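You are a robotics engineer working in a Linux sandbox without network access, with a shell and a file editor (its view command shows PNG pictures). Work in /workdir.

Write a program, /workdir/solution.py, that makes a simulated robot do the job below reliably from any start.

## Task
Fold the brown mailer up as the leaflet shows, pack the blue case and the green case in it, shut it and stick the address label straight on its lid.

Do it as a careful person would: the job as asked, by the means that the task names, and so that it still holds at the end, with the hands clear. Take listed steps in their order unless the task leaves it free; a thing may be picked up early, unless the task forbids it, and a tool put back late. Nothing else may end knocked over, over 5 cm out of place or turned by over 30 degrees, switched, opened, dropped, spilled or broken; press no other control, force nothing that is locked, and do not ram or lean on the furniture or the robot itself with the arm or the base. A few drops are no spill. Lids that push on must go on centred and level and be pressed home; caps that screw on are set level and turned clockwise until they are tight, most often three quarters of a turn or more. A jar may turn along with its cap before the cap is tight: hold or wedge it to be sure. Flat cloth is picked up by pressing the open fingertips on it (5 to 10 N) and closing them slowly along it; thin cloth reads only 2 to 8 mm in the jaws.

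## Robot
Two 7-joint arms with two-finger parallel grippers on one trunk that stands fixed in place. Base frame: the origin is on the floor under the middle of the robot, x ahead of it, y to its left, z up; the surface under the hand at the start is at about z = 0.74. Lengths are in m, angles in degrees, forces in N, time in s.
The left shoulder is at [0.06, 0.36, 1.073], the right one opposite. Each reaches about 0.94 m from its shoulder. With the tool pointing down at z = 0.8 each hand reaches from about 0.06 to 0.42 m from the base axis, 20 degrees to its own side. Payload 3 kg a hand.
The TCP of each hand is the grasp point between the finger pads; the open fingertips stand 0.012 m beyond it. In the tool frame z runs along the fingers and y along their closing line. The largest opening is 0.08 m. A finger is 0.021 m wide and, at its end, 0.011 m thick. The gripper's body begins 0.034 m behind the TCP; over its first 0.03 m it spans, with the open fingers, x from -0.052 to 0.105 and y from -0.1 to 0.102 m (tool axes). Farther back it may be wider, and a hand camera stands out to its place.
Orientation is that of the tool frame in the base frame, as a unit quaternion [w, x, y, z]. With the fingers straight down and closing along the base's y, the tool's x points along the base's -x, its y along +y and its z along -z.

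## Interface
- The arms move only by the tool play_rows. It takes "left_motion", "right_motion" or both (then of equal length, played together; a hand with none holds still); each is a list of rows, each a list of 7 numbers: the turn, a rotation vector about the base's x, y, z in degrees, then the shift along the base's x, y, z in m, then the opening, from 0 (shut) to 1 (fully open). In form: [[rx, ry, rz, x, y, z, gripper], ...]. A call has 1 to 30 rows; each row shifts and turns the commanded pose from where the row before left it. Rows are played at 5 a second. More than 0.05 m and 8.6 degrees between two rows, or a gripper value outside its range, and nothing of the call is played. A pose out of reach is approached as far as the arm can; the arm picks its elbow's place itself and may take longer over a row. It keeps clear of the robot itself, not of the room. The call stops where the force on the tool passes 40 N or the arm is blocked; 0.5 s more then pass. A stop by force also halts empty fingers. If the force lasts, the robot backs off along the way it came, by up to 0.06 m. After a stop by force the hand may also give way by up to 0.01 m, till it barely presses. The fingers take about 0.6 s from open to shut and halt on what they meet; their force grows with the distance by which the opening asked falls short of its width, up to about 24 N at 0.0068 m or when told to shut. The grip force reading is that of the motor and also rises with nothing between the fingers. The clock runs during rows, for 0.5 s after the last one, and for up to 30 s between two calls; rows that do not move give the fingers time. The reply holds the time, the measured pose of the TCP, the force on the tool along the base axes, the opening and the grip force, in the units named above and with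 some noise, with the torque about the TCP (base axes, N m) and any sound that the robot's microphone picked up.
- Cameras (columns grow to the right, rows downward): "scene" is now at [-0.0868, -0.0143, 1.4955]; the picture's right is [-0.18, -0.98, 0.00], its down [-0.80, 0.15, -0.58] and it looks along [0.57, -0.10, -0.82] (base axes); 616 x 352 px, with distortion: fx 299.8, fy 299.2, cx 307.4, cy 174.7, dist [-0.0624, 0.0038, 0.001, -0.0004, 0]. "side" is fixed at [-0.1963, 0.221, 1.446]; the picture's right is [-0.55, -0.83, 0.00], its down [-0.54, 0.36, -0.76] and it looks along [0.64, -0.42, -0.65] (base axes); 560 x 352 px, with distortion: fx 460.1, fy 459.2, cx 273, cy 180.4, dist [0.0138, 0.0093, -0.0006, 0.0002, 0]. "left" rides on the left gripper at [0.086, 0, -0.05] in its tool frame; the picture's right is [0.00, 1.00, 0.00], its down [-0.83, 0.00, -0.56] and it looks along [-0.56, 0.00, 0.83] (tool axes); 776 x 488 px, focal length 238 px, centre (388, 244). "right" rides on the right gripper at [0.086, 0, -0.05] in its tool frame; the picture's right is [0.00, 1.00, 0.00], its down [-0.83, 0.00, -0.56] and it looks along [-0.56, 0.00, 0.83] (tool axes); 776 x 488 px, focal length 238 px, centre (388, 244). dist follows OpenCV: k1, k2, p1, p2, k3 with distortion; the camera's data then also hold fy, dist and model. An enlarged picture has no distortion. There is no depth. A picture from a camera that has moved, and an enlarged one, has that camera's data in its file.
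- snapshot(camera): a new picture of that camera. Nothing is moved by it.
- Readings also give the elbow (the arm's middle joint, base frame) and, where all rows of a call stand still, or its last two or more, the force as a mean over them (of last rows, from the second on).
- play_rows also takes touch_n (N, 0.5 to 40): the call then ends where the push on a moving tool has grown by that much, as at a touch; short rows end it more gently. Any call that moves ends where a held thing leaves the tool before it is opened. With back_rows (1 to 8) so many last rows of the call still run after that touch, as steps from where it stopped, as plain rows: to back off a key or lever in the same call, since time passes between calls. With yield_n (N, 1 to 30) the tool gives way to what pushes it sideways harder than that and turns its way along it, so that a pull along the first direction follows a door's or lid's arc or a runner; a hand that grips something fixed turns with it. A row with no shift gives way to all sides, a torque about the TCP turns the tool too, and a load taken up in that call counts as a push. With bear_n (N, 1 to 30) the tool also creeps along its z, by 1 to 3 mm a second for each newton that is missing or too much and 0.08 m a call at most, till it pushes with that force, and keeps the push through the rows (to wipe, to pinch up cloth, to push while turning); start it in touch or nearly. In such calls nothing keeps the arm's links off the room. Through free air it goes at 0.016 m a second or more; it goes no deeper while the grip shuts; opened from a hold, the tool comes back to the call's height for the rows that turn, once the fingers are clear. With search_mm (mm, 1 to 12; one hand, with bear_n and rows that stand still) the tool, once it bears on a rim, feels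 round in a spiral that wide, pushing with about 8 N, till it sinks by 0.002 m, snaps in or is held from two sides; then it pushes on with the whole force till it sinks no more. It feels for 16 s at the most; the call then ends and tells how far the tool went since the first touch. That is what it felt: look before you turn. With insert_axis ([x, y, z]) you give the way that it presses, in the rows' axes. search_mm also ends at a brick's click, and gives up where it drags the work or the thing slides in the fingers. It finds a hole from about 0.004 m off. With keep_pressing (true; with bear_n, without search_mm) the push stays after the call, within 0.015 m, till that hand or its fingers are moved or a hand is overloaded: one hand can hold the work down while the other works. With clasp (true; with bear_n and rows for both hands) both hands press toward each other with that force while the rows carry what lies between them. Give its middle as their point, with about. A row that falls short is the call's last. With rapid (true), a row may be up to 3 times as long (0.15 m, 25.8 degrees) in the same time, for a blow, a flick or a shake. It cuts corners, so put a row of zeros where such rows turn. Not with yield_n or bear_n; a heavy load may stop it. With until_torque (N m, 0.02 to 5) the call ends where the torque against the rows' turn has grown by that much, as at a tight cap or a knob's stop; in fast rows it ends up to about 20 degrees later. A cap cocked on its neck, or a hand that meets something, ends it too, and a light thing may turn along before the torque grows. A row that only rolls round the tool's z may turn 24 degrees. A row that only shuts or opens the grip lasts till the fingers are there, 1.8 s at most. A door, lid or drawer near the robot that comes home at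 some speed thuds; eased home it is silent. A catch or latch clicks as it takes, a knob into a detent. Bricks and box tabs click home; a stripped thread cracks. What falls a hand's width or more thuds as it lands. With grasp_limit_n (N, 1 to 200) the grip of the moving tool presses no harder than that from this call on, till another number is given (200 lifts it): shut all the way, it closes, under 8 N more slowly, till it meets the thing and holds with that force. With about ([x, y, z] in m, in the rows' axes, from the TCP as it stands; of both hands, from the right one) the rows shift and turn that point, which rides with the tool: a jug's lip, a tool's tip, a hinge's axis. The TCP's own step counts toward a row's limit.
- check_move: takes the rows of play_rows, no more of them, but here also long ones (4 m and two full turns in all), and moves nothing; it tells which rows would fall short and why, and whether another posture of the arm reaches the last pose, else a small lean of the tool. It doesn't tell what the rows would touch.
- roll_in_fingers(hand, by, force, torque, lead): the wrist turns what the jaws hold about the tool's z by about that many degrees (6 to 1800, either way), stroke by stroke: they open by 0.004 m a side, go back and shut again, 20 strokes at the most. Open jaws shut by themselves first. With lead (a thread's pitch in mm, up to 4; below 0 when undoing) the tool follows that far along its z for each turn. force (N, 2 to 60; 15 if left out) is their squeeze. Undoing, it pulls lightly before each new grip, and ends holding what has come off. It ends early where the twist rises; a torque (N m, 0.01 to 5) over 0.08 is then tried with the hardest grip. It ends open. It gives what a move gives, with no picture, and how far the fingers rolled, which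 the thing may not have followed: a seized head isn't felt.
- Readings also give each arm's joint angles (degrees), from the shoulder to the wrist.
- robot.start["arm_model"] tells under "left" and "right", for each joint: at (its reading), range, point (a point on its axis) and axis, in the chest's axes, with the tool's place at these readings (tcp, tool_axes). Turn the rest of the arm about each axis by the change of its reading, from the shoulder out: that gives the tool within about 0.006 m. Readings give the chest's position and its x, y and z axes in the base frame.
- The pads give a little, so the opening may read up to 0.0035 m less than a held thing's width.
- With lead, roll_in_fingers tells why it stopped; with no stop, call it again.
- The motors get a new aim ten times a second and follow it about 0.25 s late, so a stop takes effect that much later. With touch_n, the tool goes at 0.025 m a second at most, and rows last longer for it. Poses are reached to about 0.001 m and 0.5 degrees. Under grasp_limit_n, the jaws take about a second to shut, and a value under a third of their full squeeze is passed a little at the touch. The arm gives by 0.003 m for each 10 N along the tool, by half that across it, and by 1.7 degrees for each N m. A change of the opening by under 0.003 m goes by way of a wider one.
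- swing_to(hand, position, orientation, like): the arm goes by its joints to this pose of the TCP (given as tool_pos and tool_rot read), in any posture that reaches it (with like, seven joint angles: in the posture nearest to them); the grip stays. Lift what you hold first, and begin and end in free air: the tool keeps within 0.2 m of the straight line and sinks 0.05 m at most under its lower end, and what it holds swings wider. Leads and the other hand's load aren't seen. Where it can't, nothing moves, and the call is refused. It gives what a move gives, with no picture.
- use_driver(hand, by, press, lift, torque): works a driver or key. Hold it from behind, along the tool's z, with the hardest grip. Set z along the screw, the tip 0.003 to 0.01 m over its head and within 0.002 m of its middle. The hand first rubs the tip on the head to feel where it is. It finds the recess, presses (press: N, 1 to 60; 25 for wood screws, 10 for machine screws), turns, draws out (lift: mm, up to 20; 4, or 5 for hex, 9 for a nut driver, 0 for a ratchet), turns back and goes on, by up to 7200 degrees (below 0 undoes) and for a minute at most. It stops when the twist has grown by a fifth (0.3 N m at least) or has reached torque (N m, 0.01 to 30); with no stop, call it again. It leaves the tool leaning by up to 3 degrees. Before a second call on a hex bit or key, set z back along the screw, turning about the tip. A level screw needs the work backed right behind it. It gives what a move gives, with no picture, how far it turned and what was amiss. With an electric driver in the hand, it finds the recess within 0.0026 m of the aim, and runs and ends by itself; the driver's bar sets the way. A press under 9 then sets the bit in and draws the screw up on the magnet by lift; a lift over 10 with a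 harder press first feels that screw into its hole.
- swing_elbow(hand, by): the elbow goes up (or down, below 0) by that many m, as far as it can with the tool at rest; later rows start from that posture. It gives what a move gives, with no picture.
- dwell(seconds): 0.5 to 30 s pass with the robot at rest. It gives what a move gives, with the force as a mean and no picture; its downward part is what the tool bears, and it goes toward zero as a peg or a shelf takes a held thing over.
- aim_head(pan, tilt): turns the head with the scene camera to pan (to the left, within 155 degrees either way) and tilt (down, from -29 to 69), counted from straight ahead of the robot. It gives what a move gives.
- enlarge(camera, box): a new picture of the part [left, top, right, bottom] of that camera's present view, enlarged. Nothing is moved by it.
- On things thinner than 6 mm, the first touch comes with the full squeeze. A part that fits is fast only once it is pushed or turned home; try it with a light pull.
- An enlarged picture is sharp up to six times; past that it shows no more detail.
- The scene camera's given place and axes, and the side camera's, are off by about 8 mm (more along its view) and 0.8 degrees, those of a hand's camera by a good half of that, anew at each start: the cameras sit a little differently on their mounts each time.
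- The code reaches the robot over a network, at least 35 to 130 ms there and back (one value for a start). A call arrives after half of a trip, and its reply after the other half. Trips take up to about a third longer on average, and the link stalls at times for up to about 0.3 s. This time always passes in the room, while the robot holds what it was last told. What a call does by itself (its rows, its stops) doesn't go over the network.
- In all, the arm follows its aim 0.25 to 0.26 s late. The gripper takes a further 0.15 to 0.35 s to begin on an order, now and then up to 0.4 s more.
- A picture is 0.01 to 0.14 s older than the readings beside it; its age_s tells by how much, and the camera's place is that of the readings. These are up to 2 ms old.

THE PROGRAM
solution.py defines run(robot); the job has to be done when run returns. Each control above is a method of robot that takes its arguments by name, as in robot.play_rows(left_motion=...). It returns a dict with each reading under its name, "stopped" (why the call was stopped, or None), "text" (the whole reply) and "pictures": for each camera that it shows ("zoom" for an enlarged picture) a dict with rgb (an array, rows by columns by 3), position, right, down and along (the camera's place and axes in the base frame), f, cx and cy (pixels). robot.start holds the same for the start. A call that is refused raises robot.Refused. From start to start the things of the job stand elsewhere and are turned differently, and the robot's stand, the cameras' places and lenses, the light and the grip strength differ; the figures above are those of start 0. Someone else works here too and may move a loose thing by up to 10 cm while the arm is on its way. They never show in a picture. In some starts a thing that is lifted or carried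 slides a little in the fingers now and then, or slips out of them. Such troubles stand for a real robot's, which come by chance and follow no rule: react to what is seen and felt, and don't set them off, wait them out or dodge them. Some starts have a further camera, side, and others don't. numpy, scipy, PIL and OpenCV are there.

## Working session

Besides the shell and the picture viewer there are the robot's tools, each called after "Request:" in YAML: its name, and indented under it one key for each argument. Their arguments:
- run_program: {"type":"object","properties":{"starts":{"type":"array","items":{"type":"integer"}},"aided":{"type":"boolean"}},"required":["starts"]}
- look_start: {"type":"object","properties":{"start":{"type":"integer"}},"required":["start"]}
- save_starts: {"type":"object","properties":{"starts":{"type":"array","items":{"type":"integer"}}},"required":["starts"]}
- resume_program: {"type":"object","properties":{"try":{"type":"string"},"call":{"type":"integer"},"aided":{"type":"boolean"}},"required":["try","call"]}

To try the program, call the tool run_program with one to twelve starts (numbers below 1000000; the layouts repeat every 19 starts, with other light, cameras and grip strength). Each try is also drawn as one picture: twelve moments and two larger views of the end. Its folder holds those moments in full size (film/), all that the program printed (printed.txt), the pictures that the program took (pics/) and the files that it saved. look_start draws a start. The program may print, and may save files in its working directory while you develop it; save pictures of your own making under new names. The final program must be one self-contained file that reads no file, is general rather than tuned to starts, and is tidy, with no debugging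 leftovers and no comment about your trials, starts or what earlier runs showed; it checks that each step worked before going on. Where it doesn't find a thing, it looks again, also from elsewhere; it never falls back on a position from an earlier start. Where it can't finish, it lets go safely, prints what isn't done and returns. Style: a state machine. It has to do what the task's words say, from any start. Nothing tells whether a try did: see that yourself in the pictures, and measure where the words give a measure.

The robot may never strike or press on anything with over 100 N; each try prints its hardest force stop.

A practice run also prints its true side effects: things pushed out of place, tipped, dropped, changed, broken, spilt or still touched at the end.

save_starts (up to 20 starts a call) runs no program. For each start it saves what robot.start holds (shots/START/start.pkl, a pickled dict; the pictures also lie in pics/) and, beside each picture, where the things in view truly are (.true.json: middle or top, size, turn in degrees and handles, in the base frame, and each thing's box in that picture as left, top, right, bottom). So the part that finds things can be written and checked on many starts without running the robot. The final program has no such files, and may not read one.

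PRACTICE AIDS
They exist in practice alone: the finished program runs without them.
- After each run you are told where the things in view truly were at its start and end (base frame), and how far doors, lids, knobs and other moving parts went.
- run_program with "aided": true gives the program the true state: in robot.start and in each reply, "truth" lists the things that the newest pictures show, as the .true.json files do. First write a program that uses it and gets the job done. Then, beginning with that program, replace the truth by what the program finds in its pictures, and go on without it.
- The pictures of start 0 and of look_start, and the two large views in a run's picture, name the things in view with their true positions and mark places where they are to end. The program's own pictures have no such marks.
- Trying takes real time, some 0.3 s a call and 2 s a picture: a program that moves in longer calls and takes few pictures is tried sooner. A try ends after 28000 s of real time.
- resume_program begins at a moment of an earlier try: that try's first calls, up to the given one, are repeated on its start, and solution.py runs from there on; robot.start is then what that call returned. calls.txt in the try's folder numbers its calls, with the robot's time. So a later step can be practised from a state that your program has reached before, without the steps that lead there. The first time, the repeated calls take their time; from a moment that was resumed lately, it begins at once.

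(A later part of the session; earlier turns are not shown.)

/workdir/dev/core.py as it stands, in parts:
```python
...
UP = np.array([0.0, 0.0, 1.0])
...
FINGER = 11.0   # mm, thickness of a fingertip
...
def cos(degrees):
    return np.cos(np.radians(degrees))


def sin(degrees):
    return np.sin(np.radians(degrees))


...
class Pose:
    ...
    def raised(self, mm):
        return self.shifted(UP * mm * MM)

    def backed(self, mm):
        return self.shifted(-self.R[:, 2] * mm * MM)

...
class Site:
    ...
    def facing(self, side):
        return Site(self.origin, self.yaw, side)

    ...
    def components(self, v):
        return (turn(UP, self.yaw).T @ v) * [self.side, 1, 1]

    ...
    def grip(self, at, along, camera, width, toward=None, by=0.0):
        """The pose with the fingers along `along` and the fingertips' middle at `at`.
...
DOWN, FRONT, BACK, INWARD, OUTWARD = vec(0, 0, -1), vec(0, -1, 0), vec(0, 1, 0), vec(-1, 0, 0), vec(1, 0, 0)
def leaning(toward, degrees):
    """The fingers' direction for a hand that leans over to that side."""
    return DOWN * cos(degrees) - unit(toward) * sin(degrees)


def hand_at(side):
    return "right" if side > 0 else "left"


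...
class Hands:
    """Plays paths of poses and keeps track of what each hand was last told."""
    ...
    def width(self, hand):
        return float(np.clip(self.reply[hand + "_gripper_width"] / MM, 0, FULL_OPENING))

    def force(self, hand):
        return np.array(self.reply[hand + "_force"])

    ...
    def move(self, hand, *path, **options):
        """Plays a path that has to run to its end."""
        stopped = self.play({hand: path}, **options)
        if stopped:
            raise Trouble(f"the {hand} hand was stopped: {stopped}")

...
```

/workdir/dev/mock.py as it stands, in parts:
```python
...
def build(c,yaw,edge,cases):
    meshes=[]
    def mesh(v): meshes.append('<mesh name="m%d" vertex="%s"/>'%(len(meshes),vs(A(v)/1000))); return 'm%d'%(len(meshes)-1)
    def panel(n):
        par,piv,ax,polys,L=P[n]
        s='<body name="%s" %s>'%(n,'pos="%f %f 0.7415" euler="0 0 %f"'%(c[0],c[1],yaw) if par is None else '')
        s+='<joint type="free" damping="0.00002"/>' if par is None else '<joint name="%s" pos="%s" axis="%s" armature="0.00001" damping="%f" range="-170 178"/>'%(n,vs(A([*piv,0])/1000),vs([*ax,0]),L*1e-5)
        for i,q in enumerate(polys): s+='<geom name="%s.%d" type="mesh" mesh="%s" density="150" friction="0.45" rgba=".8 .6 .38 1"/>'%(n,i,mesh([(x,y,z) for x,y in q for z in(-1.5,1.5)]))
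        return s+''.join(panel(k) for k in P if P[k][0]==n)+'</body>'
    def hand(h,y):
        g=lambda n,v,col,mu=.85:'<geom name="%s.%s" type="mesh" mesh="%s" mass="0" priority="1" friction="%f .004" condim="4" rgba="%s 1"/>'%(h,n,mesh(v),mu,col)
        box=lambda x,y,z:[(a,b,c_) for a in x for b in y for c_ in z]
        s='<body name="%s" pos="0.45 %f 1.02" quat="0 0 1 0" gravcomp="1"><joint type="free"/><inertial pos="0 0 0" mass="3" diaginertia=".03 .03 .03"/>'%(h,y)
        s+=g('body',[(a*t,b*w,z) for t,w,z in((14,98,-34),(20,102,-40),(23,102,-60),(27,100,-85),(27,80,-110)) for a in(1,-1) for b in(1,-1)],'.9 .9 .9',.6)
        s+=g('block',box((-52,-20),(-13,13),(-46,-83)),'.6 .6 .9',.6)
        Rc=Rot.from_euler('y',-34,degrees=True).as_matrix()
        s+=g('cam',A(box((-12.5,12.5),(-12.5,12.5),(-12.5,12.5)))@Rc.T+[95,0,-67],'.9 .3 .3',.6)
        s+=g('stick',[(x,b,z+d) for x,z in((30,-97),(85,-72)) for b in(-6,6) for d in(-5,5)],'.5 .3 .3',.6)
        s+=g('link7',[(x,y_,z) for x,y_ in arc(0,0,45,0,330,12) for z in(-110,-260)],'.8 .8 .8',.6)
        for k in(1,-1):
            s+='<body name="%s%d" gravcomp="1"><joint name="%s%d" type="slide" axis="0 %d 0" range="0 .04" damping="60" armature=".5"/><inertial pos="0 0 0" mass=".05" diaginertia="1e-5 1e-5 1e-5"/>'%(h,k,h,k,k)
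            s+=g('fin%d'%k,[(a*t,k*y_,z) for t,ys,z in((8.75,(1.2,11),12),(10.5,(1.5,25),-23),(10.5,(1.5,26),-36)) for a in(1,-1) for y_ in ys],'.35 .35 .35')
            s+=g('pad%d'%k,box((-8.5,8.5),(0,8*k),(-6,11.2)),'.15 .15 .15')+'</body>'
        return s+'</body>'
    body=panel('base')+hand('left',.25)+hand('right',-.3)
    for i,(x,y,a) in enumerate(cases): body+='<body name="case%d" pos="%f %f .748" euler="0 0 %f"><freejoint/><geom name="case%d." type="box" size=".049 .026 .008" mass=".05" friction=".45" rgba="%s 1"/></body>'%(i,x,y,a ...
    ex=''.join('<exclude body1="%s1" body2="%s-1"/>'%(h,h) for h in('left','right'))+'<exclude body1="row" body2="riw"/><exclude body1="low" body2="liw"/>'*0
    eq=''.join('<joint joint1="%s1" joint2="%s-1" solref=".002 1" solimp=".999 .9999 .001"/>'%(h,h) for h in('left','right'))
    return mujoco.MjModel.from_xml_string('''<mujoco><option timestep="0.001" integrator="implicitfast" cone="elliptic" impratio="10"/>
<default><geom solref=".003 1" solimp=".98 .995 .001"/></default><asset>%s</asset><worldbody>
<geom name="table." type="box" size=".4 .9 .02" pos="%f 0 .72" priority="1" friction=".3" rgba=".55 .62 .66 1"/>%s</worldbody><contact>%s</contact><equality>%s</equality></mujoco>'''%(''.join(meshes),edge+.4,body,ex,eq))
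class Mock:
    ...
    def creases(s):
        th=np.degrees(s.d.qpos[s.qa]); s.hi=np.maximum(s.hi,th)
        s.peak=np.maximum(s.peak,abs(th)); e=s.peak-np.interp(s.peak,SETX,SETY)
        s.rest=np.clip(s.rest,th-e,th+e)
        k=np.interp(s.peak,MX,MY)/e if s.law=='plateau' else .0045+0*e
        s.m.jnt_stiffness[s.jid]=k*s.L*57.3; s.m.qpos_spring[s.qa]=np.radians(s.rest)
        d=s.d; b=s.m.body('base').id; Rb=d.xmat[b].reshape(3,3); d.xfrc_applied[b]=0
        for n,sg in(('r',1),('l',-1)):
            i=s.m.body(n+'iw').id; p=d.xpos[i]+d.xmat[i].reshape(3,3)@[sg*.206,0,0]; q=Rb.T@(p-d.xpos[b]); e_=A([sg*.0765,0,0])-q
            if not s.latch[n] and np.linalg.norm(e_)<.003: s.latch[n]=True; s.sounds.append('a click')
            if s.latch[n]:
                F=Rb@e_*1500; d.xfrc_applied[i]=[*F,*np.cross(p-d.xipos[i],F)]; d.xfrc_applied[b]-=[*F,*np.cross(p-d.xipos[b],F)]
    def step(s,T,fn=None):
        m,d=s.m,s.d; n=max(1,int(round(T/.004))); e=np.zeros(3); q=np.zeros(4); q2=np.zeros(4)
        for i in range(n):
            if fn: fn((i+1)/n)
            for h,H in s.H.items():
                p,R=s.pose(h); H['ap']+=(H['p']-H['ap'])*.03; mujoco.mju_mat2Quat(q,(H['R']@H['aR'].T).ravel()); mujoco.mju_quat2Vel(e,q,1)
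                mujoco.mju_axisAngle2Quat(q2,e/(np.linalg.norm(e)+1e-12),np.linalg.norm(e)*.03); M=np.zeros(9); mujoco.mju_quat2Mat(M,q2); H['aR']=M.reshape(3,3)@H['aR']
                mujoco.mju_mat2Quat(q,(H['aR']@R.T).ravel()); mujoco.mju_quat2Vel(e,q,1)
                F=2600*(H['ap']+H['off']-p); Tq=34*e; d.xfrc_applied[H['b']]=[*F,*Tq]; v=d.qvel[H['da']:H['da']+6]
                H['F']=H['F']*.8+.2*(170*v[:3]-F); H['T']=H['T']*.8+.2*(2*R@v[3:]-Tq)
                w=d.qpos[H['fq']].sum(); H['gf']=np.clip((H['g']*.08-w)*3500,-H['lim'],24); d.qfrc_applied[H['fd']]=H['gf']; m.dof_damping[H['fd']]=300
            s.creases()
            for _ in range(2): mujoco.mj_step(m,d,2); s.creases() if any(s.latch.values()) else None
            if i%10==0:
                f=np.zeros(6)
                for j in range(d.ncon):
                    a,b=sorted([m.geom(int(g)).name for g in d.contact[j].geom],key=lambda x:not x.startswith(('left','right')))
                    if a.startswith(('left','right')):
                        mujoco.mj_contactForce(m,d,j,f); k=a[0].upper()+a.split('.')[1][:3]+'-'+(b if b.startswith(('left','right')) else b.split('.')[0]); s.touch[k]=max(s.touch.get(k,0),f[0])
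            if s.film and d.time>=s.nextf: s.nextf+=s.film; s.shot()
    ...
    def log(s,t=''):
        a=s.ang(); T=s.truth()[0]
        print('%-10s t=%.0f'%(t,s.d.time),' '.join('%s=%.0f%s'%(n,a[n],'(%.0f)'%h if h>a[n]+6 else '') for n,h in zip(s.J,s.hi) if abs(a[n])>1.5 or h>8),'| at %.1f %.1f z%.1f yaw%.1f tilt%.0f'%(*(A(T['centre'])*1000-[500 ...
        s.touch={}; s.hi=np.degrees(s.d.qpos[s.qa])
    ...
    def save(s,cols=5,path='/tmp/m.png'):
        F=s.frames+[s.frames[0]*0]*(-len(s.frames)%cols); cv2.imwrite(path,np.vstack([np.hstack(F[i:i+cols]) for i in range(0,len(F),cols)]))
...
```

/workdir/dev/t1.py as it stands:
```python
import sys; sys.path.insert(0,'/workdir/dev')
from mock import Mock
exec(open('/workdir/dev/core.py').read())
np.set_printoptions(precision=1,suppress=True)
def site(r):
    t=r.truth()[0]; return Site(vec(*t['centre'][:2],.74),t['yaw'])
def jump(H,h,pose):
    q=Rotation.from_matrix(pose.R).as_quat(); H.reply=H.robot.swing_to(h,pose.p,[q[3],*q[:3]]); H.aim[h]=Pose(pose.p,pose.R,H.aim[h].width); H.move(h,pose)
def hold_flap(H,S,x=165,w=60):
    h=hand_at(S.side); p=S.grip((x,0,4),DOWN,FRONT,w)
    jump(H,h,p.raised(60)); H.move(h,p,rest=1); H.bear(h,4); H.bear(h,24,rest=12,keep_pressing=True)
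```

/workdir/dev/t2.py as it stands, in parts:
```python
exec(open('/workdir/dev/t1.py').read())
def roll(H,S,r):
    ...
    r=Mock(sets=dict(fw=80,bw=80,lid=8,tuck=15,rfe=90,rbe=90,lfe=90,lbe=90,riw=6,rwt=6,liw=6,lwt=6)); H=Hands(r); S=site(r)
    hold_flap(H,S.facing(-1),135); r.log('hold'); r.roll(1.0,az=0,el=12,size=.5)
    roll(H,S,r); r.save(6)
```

View /tmp/m.png

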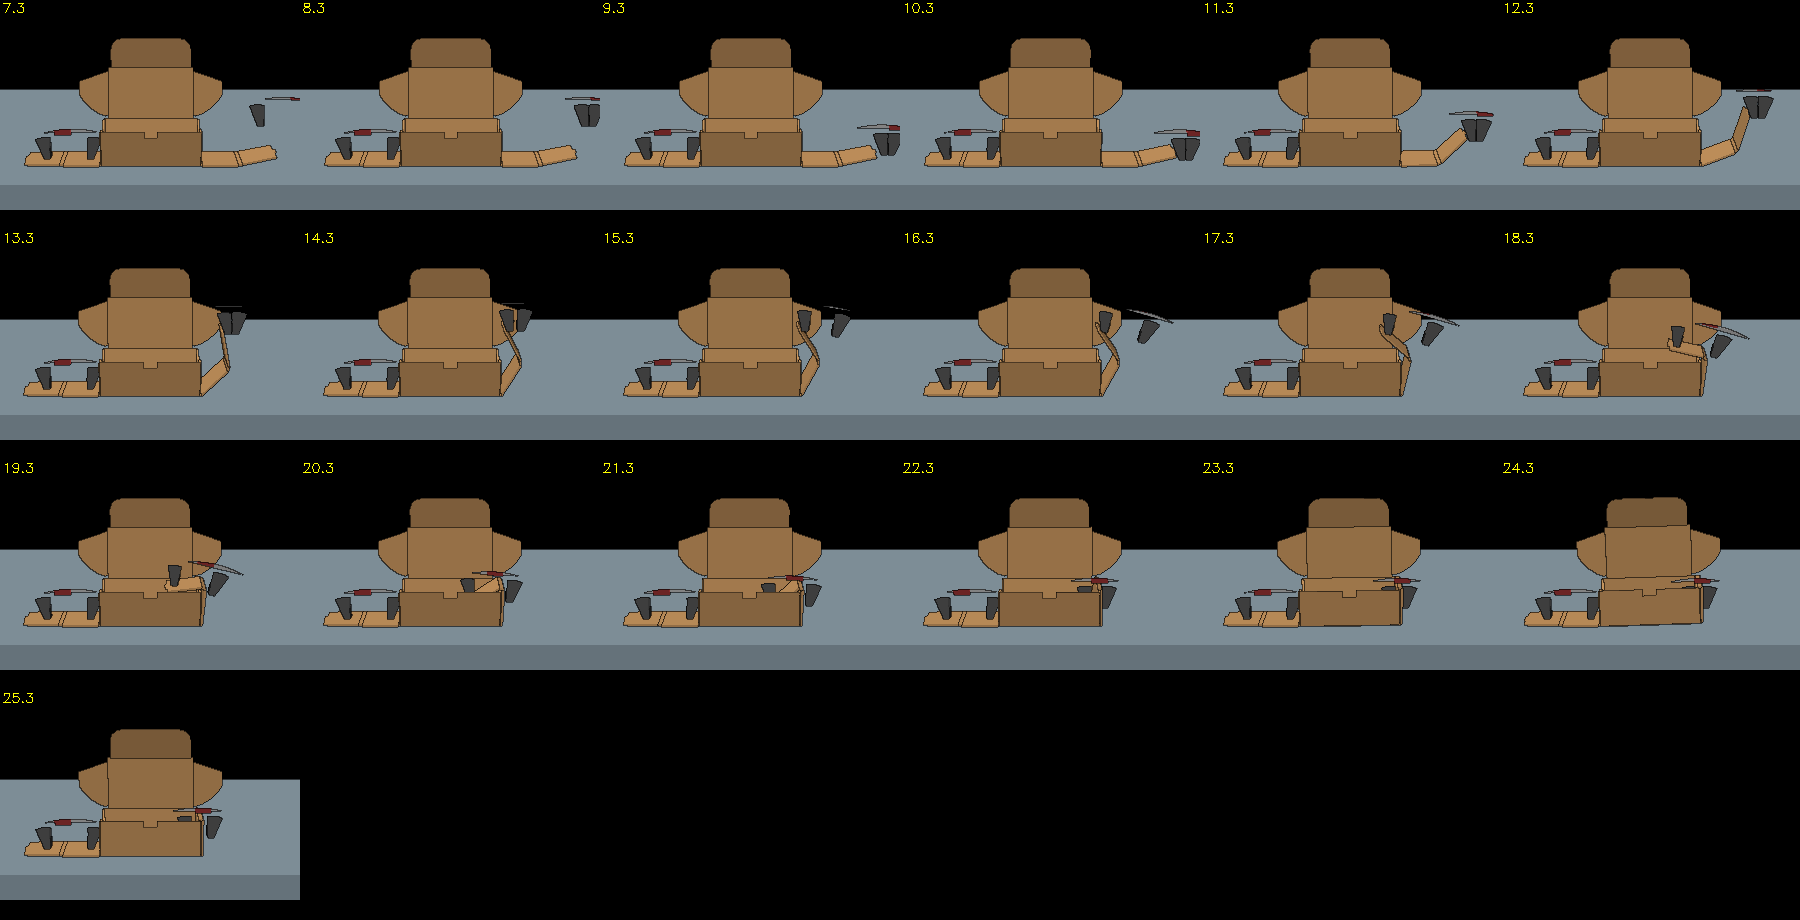

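```bash
cd /workdir; python - <<'EOF'
import re
s=open('dev/mock.py').read()
s=s.replace("""g=lambda n,v,col,mu=.85:'<geom name="%s.%s" type="mesh" mesh="%s" mass="0" priority="1" friction="%f .004" condim="4" rgba="%s 1"/>'%(h,n,mesh(v),mu,col)""",
"""g=lambda n,v,col,mu=.85:'<body gravcomp="1"><geom name="%s.%s" type="mesh" mesh="%s" mass=".001" priority="1" friction="%f .004" condim="4" rgba="%s 1" contype="%d" conaffinity="%d"/></body>'%(h,n,mesh(v),mu,col,2 if h=='left' else 4,5 if h=='left' else 3)""")
s=s.replace('timestep="0.001"','timestep="0.002"').replace('solref=".003 1"','solref=".005 1"').replace('solref=".002 1"','solref=".004 1"')
s=s.replace("for _ in range(2): mujoco.mj_step(m,d,2); s.creases() if any(s.latch.values()) else None","mujoco.mj_step(m,d,4)")
s=s.replace("T/.004","T/.008").replace("*.03; mujoco","*.06; mujoco").replace("np.linalg.norm(e)*.03)","np.linalg.norm(e)*.06)").replace("i%10==0","i%5==0")
a=s.index("        d=s.d; b=s.m.body('base').id; Rb"); b=s.index("    def step(s,T")
s=s[:a]+"""        for i,n in enumerate('rl'):
            if not s.latch[n] and th[s.J.index(n+'iw')]>50 and np.linalg.norm(s.d.site_xpos[s.m.site(n+'iw').id]-s.d.site_xpos[s.m.site(n+'slot').id])<.003: s.latch[n]=True; s.sounds.append('a click'); s.d.eq_active[2+i]=1
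"""+s[b:]
s=s.replace("        return s+''.join(panel(k)","""        if n=='base': s+='<site name="rslot" pos=".0765 0 0" size=".001"/><site name="lslot" pos="-.0765 0 0" size=".001"/>'
        if n[1:]=='iw': s+='<site name="%s" pos="%f 0 0" size=".001"/>'%(n,.206 if n[0]=='r' else -.206)
        return s+''.join(panel(k)""")
s=s.replace("    return mujoco.MjModel","""    eq+=''.join('<connect site1="%siw" site2="%sslot" active="false" solref=".01 1"/>'%(n,n) for n in 'rl')
    return mujoco.MjModel""")
open('dev/mock.py','w').write(s)
s=open('dev/t1.py').read()
s=s.replace("def hold_flap(H,S,x=165,w=60):","def hold_flap(H,S,x=180,w=52):").replace("DOWN,FRONT,w)","DOWN,OUTWARD,w)")
open('dev/t1.py','w').write(s)
EOF
sed -i 's/hold_flap(H,S.facing(-1),135)/hold_flap(H,S.facing(-1))/; s/r.roll(1.0,/r.roll(3.0,/' dev/t2.py; time python dev/t2.py
cat > dev/t3.py <<'EOF'
exec(open('/workdir/dev/t1.py').read())
def ear(H,S,r,e,wall=80):
    """e=+1 back ear, -1 front ear"""
    h=hand_at(S.side); Z=27; y0=45.6+(Z-1.5)/np.tan(np.radians(wall)); along=leaning(OUTWARD,LEAN)
    def at(x,y,w): return S.grip((x,e*y,Z),along,UP,w,(0,-e,0),w/2+FINGER/2)
    W=46
    jump(H,h,at(108,y0+18,W).backed(70)); H.move(h,at(108,y0+18,W)); r.log('at')
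    path=[at(80+x,y0+y,W) for x,y in((28,4),(28,-12),(25,-22),(18,-30),(8,-33),(-4,-33),(-14,-32),(-22,-30))]
    H.move(h,*path,step=8); r.log('swept')
    H.move(h,*[S.grip((58,e*(y0+y),Z),along,UP,w) for y,w in((-3,38),(-4,28),(-4,20),(-3,SQ))],rest=4); r.log('squeezed'); print(H.width(h))
    H.move(h,*[S.grip((x,e*(y0+y),Z),along,UP,w) for x,y,w in((58,-8,30),(60,-14,46),(66,-18,56),(80,-18,56))],step=6); r.log('opened')
    H.move(h,H.aim[h].backed(70)); r.log('off')
LEAN=55;SQ=12
if __name__=='__main__':
    r=Mock(sets=dict(fw=80,bw=80,lid=8,tuck=15,riw=6,rwt=6,liw=6,lwt=6)); H=Hands(r); S=site(r)
    hold_flap(H,S.facing(-1)); r.log('hold'); r.roll(1.0,az=30,el=35,size=.3,at=(.51,-.06,.78))
    ear(H,S,r,1); r.film=0; ear(H,S,r,-1); r.save(6)
EOF
time python dev/t3.py
```

```text
hold       t=7 fw=80 bw=80 lid=8 tuck=15 rfe=90 rbe=90 rwt=6 riw=6 lfe=90 lbe=90 low=-2 | at 0.1 -0.2 z0.8 yaw0.0 tilt0  | Lfin-liw:3
up         t=14 fw=80 bw=80 lid=8 tuck=15 rfe=90 rbe=90 row=59 rwt=32 riw=27 lfe=90 lbe=90 low=-5 lwt=2(9) liw=1(11) | at 0.1 0.3 z2.0 yaw0.0 tilt1  | Lfin-liw:3 Rfin-riw:3
open       t=16 fw=80 bw=80 lid=8 tuck=15 rfe=90 rbe=90 row=60 rwt=37 riw=31 lfe=90 lbe=90 low=-5 lwt=2 | at 0.1 0.3 z1.9 yaw0.0 tilt1  | Rfin-riw:1 Lfin-liw:3
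flat       t=19 fw=80 bw=80 lid=8 tuck=15 rfe=90 rbe=90 row=82 rwt=62 riw=42 lfe=90 lbe=90 low=-4 lwt=2 | at 0.1 0.3 z1.5 yaw0.0 tilt1  | Rfin-riw:1 Lfin-liw:3
down       t=21 fw=80 bw=80 lid=8 tuck=15 rfe=89 rbe=89 row=87 rwt=60(72) riw=74(83) lfe=90 lbe=90 low=-6 lwt=3 liw=2 | at 0.0 0.5 z2.4 yaw0.0 tilt2  | Rfin-riw:2 Lfin-liw:3 Rpad-riw:4 Rpad-row:5 Rfin-row:4
shut       t=24 fw=83 bw=83 lid=8 tuck=15 rfe=90 rbe=90 row=90 rwt=62 riw=118 lfe=90 lbe=90 | at 0.0 0.3 z0.4 yaw0.0 tilt0  | Rpad-row:14 Rpad-riw:15 Lfin-liw:3 Rfin-row:7 Rfin-rwt:4
8.241914077145976
off        t=26 fw=83 bw=83 lid=8 tuck=15 rfe=89 rbe=89 row=89 rwt=58(66) riw=113 lfe=90 lbe=90 low=-16(-1) lwt=10 liw=20 | at 0.1 3.2 z55.3 yaw0.1 tilt15  | Rpad-row:1 Rpad-riw:5 Lfin-liw:7 Rfin-riw:6
hold       t=7 fw=80 bw=80 lid=8 tuck=15 rwt=6 riw=6 low=-2 | at 0.1 -0.2 z0.8 yaw0.0 tilt0  | Lfin-liw:3
at         t=10 fw=80 bw=80 lid=8 tuck=15 rwt=6 riw=6 low=-2 | at 0.1 -0.2 z0.8 yaw0.0 tilt0  | Lfin-liw:3
swept      t=13 fw=80 bw=86(97) lid=11 tuck=15 rbe=147 rwt=6 riw=6 low=2 | at -4.0 0.7 z3.0 yaw-1.1 tilt2  | Lfin-liw:4 Rfin-rbe:6 Rpad-rbe:5 Rcam-rw:5 Rbod-rw:2
squeezed   t=16 fw=75 bw=87 lid=17 tuck=15 rfe=-10(-0) rbe=163 rwt=6 riw=6 rw=2 | at 1.8 0.5 z4.1 yaw0.5 tilt2  | Rcam-rw:1 Rpad-rbe:5 Lfin-liw:3 Rcam-lid:0 Rbod-rw:2 Rbod-rfe:1
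12.39379188092598
opened     t=18 fw=80 bw=76(93) lid=7(18) tuck=15 rfe=-6 rbe=97(163) rwt=6 riw=6 low=-2 | at 0.2 0.4 z0.7 yaw0.1 tilt0  | Rbod-rfe:1 Rpad-rbe:3 Lfin-liw:4 Rcam-rw:1 Rsti-rw:0 Rcam-lid:1
off        t=19 fw=80 bw=80 lid=8 tuck=15 rfe=-6 rbe=97 rwt=6 riw=6 low=-2 | at 0.2 0.4 z0.8 yaw0.1 tilt0  | Lfin-liw:3
at         t=21 fw=81 bw=80 lid=8 tuck=15 rfe=-4 rbe=97 rwt=6 riw=6 low=-2 | at 0.2 0.4 z0.8 yaw0.1 tilt0  | Lfin-liw:3 Rfin-rfe:1
swept      t=25 fw=77(96) bw=80 lid=8 tuck=15 rfe=142 rbe=97 rwt=6 riw=6 | at 4.5 0.8 z0.5 yaw1.4 tilt0  | Rfin-rfe:6 Lfin-liw:4 Rpad-rfe:3
squeezed   t=28 fw=79 bw=80 lid=8 tuck=15 rfe=164 rbe=97 rwt=6 riw=6 | at 1.8 0.8 z0.6 yaw0.6 tilt0  | Rpad-rfe:4 Lfin-liw:3 Rfin-fw:3
12.603891500247498
opened     t=30 fw=80 bw=80 lid=8 tuck=15 rfe=96(164) rbe=97 rwt=6 riw=6 low=-2 | at 1.8 0.8 z0.8 yaw0.6 tilt0  | Rfin-fw:1 Rpad-rfe:3 Lfin-liw:3 Rbod-rw:1
off        t=31 fw=80 bw=80 lid=8 tuck=15 rfe=96 rbe=97 rwt=6 riw=6 low=-2 | at 1.8 0.8 z0.8 yaw0.6 tilt0  | Lfin-liw:3
real	0m11.862s
user	0m11.758s
sys	0m0.241s

real	0m14.:00s
user	0m14.968s
sys	0m0.136s
```

View /tmp/m.png

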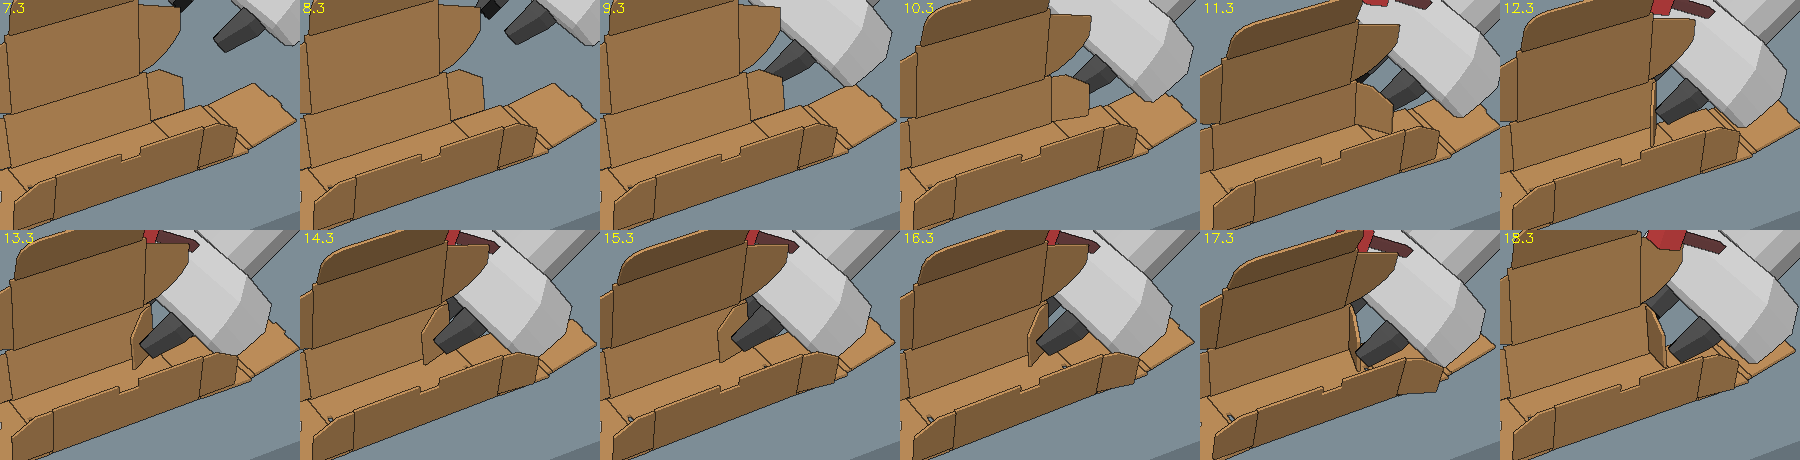

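```bash
cd /workdir; cat > dev/t4.py <<'EOF'
exec(open('/workdir/dev/t1.py').read())
def backwall(H,S,r):
    h=hand_at(S.side); X=45
    def at(y,z,l=0): return S.grip((X,y+9,z),leaning(BACK,l),FRONT,80,INWARD,45)
    jump(H,h,at(248,60)); H.move(h,at(248,2),rest=1)
    H.move(h,*[at(45.6+R*cos(a),1.5+R*sin(a)-d) for a,R,d in((3.5,195,11),(6,194,11),(10,194,12),(20,194,14),(30,193,16),(45,192,20),(60,190,28))],step=15); r.log('edge')
    H.move(h,at(110,150),at(90,135),step=15); r.log('up')
    H.move(h,at(80,100),at(72,70),at(66,48),step=15); r.log('down')
    H.move(h,*[at(45.6+48*cos(a)+1.5*sin(a),1.5+48*sin(a)-1.5*cos(a)) for a in(75,90,105,120,132,143)],step=8,rest=2); r.log('over')
    H.move(h,*[at(45.6+48*cos(a)+1.5*sin(a),1.5+48*sin(a)-1.5*cos(a)) for a in(125,105,85)],at(95,55),step=15); r.log('back')
    H.move(h,at(110,210)); r.log('off')
if __name__=='__main__':
  for law in('plateau','linear'):
    r=Mock(sets=dict(fw=12,tuck=15,riw=6,rwt=6,liw=6,lwt=6),law=law); H=Hands(r); S=site(r)
    hold_flap(H,S.facing(-1)); r.log('hold')
    if law=='plateau': r.roll(1.4,az=80,el=12,size=.5,at=(.58,0,.88))
    backwall(H,S,r)
    if law=='plateau': r.save(6)
EOF
time python dev/t4.py
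```

```text
hold       t=7 fw=12 tuck=15 rwt=6 riw=6 low=-2 | at 0.0 -0.2 z1.0 yaw0.0 tilt0  | Lfin-liw:3
edge       t=13 fw=12 bw=18 lid=44 tuck=28 rwt=6 riw=6 | at -2.1 -0.1 z0.1 yaw-0.6 tilt0  | Lfin-liw:3 Rfin-tuck:2
up         t=15 fw=12 bw=10(22) lid=75 tuck=31 rwt=6 riw=6 | at -2.7 -0.1 z0.1 yaw-0.8 tilt0  | Rfin-tuck:2 Lfin-liw:3
down       t=17 fw=12 bw=0(18) lid=125 tuck=15(31) rwt=6 riw=6 | at -3.4 -0.1 z0.1 yaw-1.0 tilt0  | Rfin-tuck:6 Lfin-liw:6 Rfin-lid:14
over       t=20 fw=8 bw=62 lid=137 tuck=2(15) rwt=6 riw=6 | at -3.9 -0.1 z0.1 yaw-1.2 tilt0  | Rfin-lid:18 Lfin-liw:9
back       t=22 fw=12 bw=30(62) lid=76(137) tuck=15 rwt=6 riw=6 low=-2 | at -3.9 -0.2 z0.8 yaw-1.2 tilt0  | Rfin-lid:17 Lfin-liw:9
off        t=23 fw=12 bw=30 lid=76 tuck=15 rwt=6 riw=6 low=-2 | at -3.9 -0.2 z0.8 yaw-1.2 tilt0  | Lfin-liw:3
hold       t=7 fw=12 tuck=15 rwt=6 riw=6 | at 0.0 -0.1 z0.7 yaw0.0 tilt0  | Lfin-liw:3
edge       t=13 fw=12 bw=18 lid=43 tuck=30 rwt=6 riw=6 | at -1.7 0.0 z-0.0 yaw-0.5 tilt0  | Lfin-liw:3 Rfin-tuck:1
up         t=15 fw=12 bw=12(23) lid=72 tuck=37 rwt=6 riw=6 | at -2.4 -0.0 z0.1 yaw-0.7 tilt0  | Rfin-tuck:2 Lfin-liw:3
down       t=17 fw=12 bw=5(12) lid=41(84) tuck=80(143) rwt=6 riw=6 | at -2.4 -0.1 z0.5 yaw-0.7 tilt0  | Rfin-tuck:9 Lfin-liw:4
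over       t=20 fw=12 bw=5 lid=42 tuck=80 rwt=6 riw=6 | at -2.4 -0.1 z0.6 yaw-0.7 tilt0  | Lfin-liw:3
back       t=22 fw=12 bw=5 lid=42 tuck=80 rwt=6 riw=6 | at -2.4 -0.1 z0.6 yaw-0.7 tilt0  | Lfin-liw:3
off        t=23 fw=12 bw=5 lid=42 tuck=80 rwt=6 riw=6 | at -2.4 -0.1 z0.6 yaw-0.7 tilt0  | Lfin-liw:3
real	0m21.066s
user	0m20.898s
sys	0m0.230s
```

View /tmp/m.png

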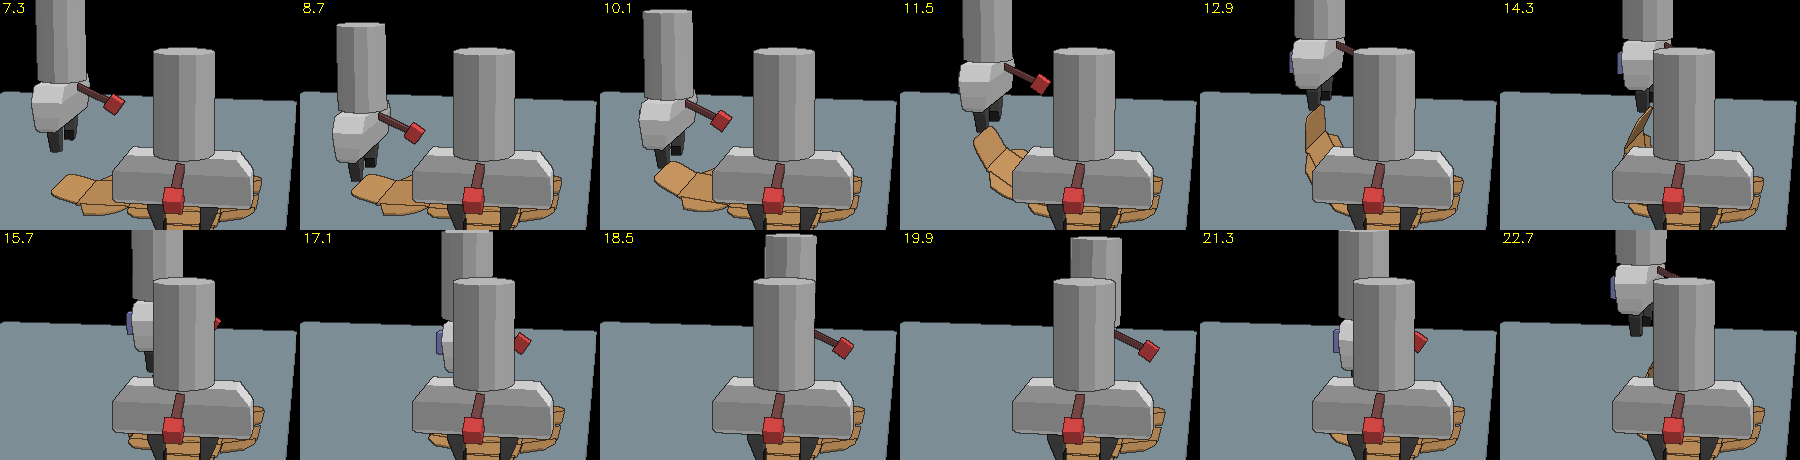

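```bash
cd /workdir; cat > dev/t4.py <<'EOF'
exec(open('/workdir/dev/t1.py').read())
def backwall(H,S,r,RR=148,lag=lambda t:np.interp(t,[0,70,155],[0,0,30])):
    h=hand_at(S.side); X=0; W=60
    def at(y,z): return S.grip((X,y,z),DOWN,OUTWARD,W,BACK,W/2)
    jump(H,h,at(248,60)); H.move(h,at(248,5),rest=1)
    H.move(h,*[at(191.2+51*cos(a)+1.5-i,1.5+51*sin(a)-9) for a,i in((16,1),(22,2),(30,3),(40,3),(55,3),(70,3),(85,3))],step=6); r.log('edge')
    H.move(h,at(195,26),step=10); r.log('deeper')
    H.move(h,*[S.grip((X,194-w/2,26),DOWN,OUTWARD,w) for w in (50,40,30,20,10,3)],S.grip((X,191.5,26),DOWN,OUTWARD,0),rest=2); r.log('pinch'); print(H.width(h))
    def on(t,w=0,R=RR):
        l=lag(t); return S.grip((X,45.6+R*cos(t)-24.5*sin(l),1.5+R*sin(t)+24.5*cos(l)),leaning(FRONT,l),OUTWARD,w)
    for ts in((10,20,30,45),(60,75,90),(105,120,135),(145,155)):
        H.move(h,*[on(t) for t in ts],step=20); r.log('t%d'%ts[-1]); print(S.components(H.force(h)))
    H.move(h,*[on(t,0,146) for t in (140,120,100,88)],step=30); r.log('back')
    H.move(h,on(88,40,146),rest=2); r.log('open')
    H.move(h,H.aim[h].raised(50)); r.log('off')
if __name__=='__main__':
  for law in('plateau','linear'):
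    r=Mock(sets=dict(fw=12,tuck=15,riw=6,rwt=6,liw=6,lwt=6),law=law); H=Hands(r); S=site(r)
    hold_flap(H,S.facing(-1)); r.log('hold')
    if law=='plateau': r.roll(1.4,az=-80,el=8,size=.5,at=(.56,0,.86))
    backwall(H,S,r)
    if law=='plateau': r.save(6)
EOF
time python dev/t4.py
```

```text
hold       t=7 fw=12 tuck=15 rwt=6 riw=6 low=-2 | at 0.0 -0.2 z1.0 yaw0.0 tilt0  | Lfin-liw:3
edge       t=14 fw=12 tuck=82 rwt=6 riw=6 | at -3.7 0.2 z0.9 yaw-1.0 tilt0  | Lfin-liw:3 Rpad-tuck:5
deeper     t=14 fw=12 tuck=78 rwt=6 riw=6 | at -5.3 0.2 z0.9 yaw-1.4 tilt0  | Rpad-tuck:6 Lfin-liw:3 Rfin-tuck:1
pinch      t=17 fw=12 tuck=84 rwt=6 riw=6 | at -4.2 0.0 z0.5 yaw-1.2 tilt0  | Rfin-tuck:4 Rpad-tuck:16 Lfin-liw:3
3.9239841110566243
t45        t=19 fw=12 bw=33 lid=16 tuck=42(84) rwt=6 riw=6 low=-10(-1) lwt=4 liw=5 | at -1.4 0.5 z6.6 yaw-0.4 tilt2  | Rpad-tuck:15 Lfin-liw:5
[-0.4  0.5 -0.7]
t90        t=21 fw=12 bw=79 lid=13 tuck=8(42) rwt=6 riw=6 low=-6 lwt=2 liw=2 | at -3.1 -0.0 z3.3 yaw-0.8 tilt1  | Rpad-tuck:13 Lfin-liw:5
[-0.2  2.1 -0.3]
t135       t=23 fw=12 bw=121 lid=21 tuck=-24(8) rwt=6 riw=6 low=-5 lwt=2 liw=2 | at -3.7 -0.2 z2.1 yaw-1.0 tilt1  | Rpad-tuck:15 Lfin-liw:5
[-2.7  1.3  2.3]
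t155       t=24 fw=12 bw=137 lid=26 tuck=-37(-24) rbe=-3 rwt=6 riw=6 lbe=-3 low=-4 lwt=2 | at -3.3 -0.5 z1.7 yaw-0.8 tilt1  | Rpad-tuck:16 Lfin-liw:4 Rfin-tuck:0
[-4.2  2.4  2.2]
back       t=26 fw=12 bw=81(137) lid=11(26) tuck=4 rwt=6 riw=6 low=-5 lwt=2 liw=2 | at -2.6 -0.5 z4.2 yaw-0.6 tilt0  | Rfin-tuck:0 Rpad-tuck:16 Lfin-liw:3
open       t=27 fw=12 bw=76 lid=10 tuck=5 rwt=6 riw=6 low=-4 lwt=2 | at -2.6 -0.6 z1.5 yaw-0.6 tilt1  | Lfin-liw:3
off        t=28 fw=12 bw=75 lid=9 tuck=5 rwt=6 riw=6 low=-4 lwt=2 | at -2.6 -0.6 z1.5 yaw-0.6 tilt1  | Lfin-liw:3
hold       t=7 fw=12 tuck=15 rwt=6 riw=6 | at 0.0 -0.1 z0.7 yaw0.0 tilt0  | Lfin-liw:3
edge       t=14 fw=12 tuck=82 rwt=6 riw=6 | at -3.5 0.2 z0.6 yaw-0.9 tilt0  | Lfin-liw:3 Rpad-tuck:5
deeper     t=14 fw=12 tuck=79 rwt=6 riw=6 | at -5.0 0.3 z0.7 yaw-1.4 tilt0  | Rpad-tuck:6 Lfin-liw:3 Rfin-tuck:1
pinch      t=17 fw=12 tuck=84 rwt=6 riw=6 | at -4.1 0.2 z0.3 yaw-1.2 tilt0  | Lfin-liw:3 Rpad-tuck:16 Rfin-tuck:3
3.9160551316699266
t45        t=19 fw=12 bw=32 lid=17 tuck=41(84) rwt=6 riw=6 low=-11(-0) lwt=4 liw=5 | at -1.1 0.7 z7.1 yaw-0.3 tilt2  | Rpad-tuck:15 Lfin-liw:5
[-0.2  0.4 -0.5]
t90        t=21 fw=12 bw=77 lid=17 tuck=7(41) rwt=6 riw=6 low=-7 lwt=3 liw=3 | at -2.6 0.2 z4.3 yaw-0.7 tilt1  | Rpad-tuck:13 Lfin-liw:5
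[-0.2  2.1 -0.4]
t135       t=23 fw=12 bw=116 lid=28 tuck=-24(7) row=2 rwt=6 riw=6 low=-6 lwt=2 liw=2 | at -4.2 -0.0 z2.5 yaw-1.1 tilt2  | Rpad-tuck:17 Lfin-liw:5
[-2.3  2.8  1.1]
t155       t=24 fw=12 bw=134 lid=32 tuck=-39(-24) rbe=-2 row=2 rwt=6 riw=6 low=-6 lwt=2 liw=2 | at -4.2 -0.3 z2.3 yaw-1.0 tilt2  | Rpad-tuck:17 Lfin-liw:4 Rfin-tuck:1
[-4.7  3.   2.1]
back       t=26 fw=12 bw=77(134) lid=16(34) tuck=3 rwt=6 riw=6 low=-5 lwt=2 liw=2 | at -3.7 -0.4 z3.9 yaw-0.9 tilt0  | Rfin-tuck:1 Rpad-tuck:17 Lfin-liw:4
open       t=27 fw=12 bw=73 lid=14 tuck=4 rwt=6 riw=6 low=-3 | at -3.7 -0.5 z1.4 yaw-0.9 tilt1  | Lfin-liw:3
off        t=28 fw=12 bw=73 lid=14 tuck=4 rwt=6 riw=6 low=-3 | at -3.7 -0.5 z1.3 yaw-0.9 tilt1  | Lfin-liw:3
real	0m24.430s
user	0m23.631s
sys	0m0.366s
```

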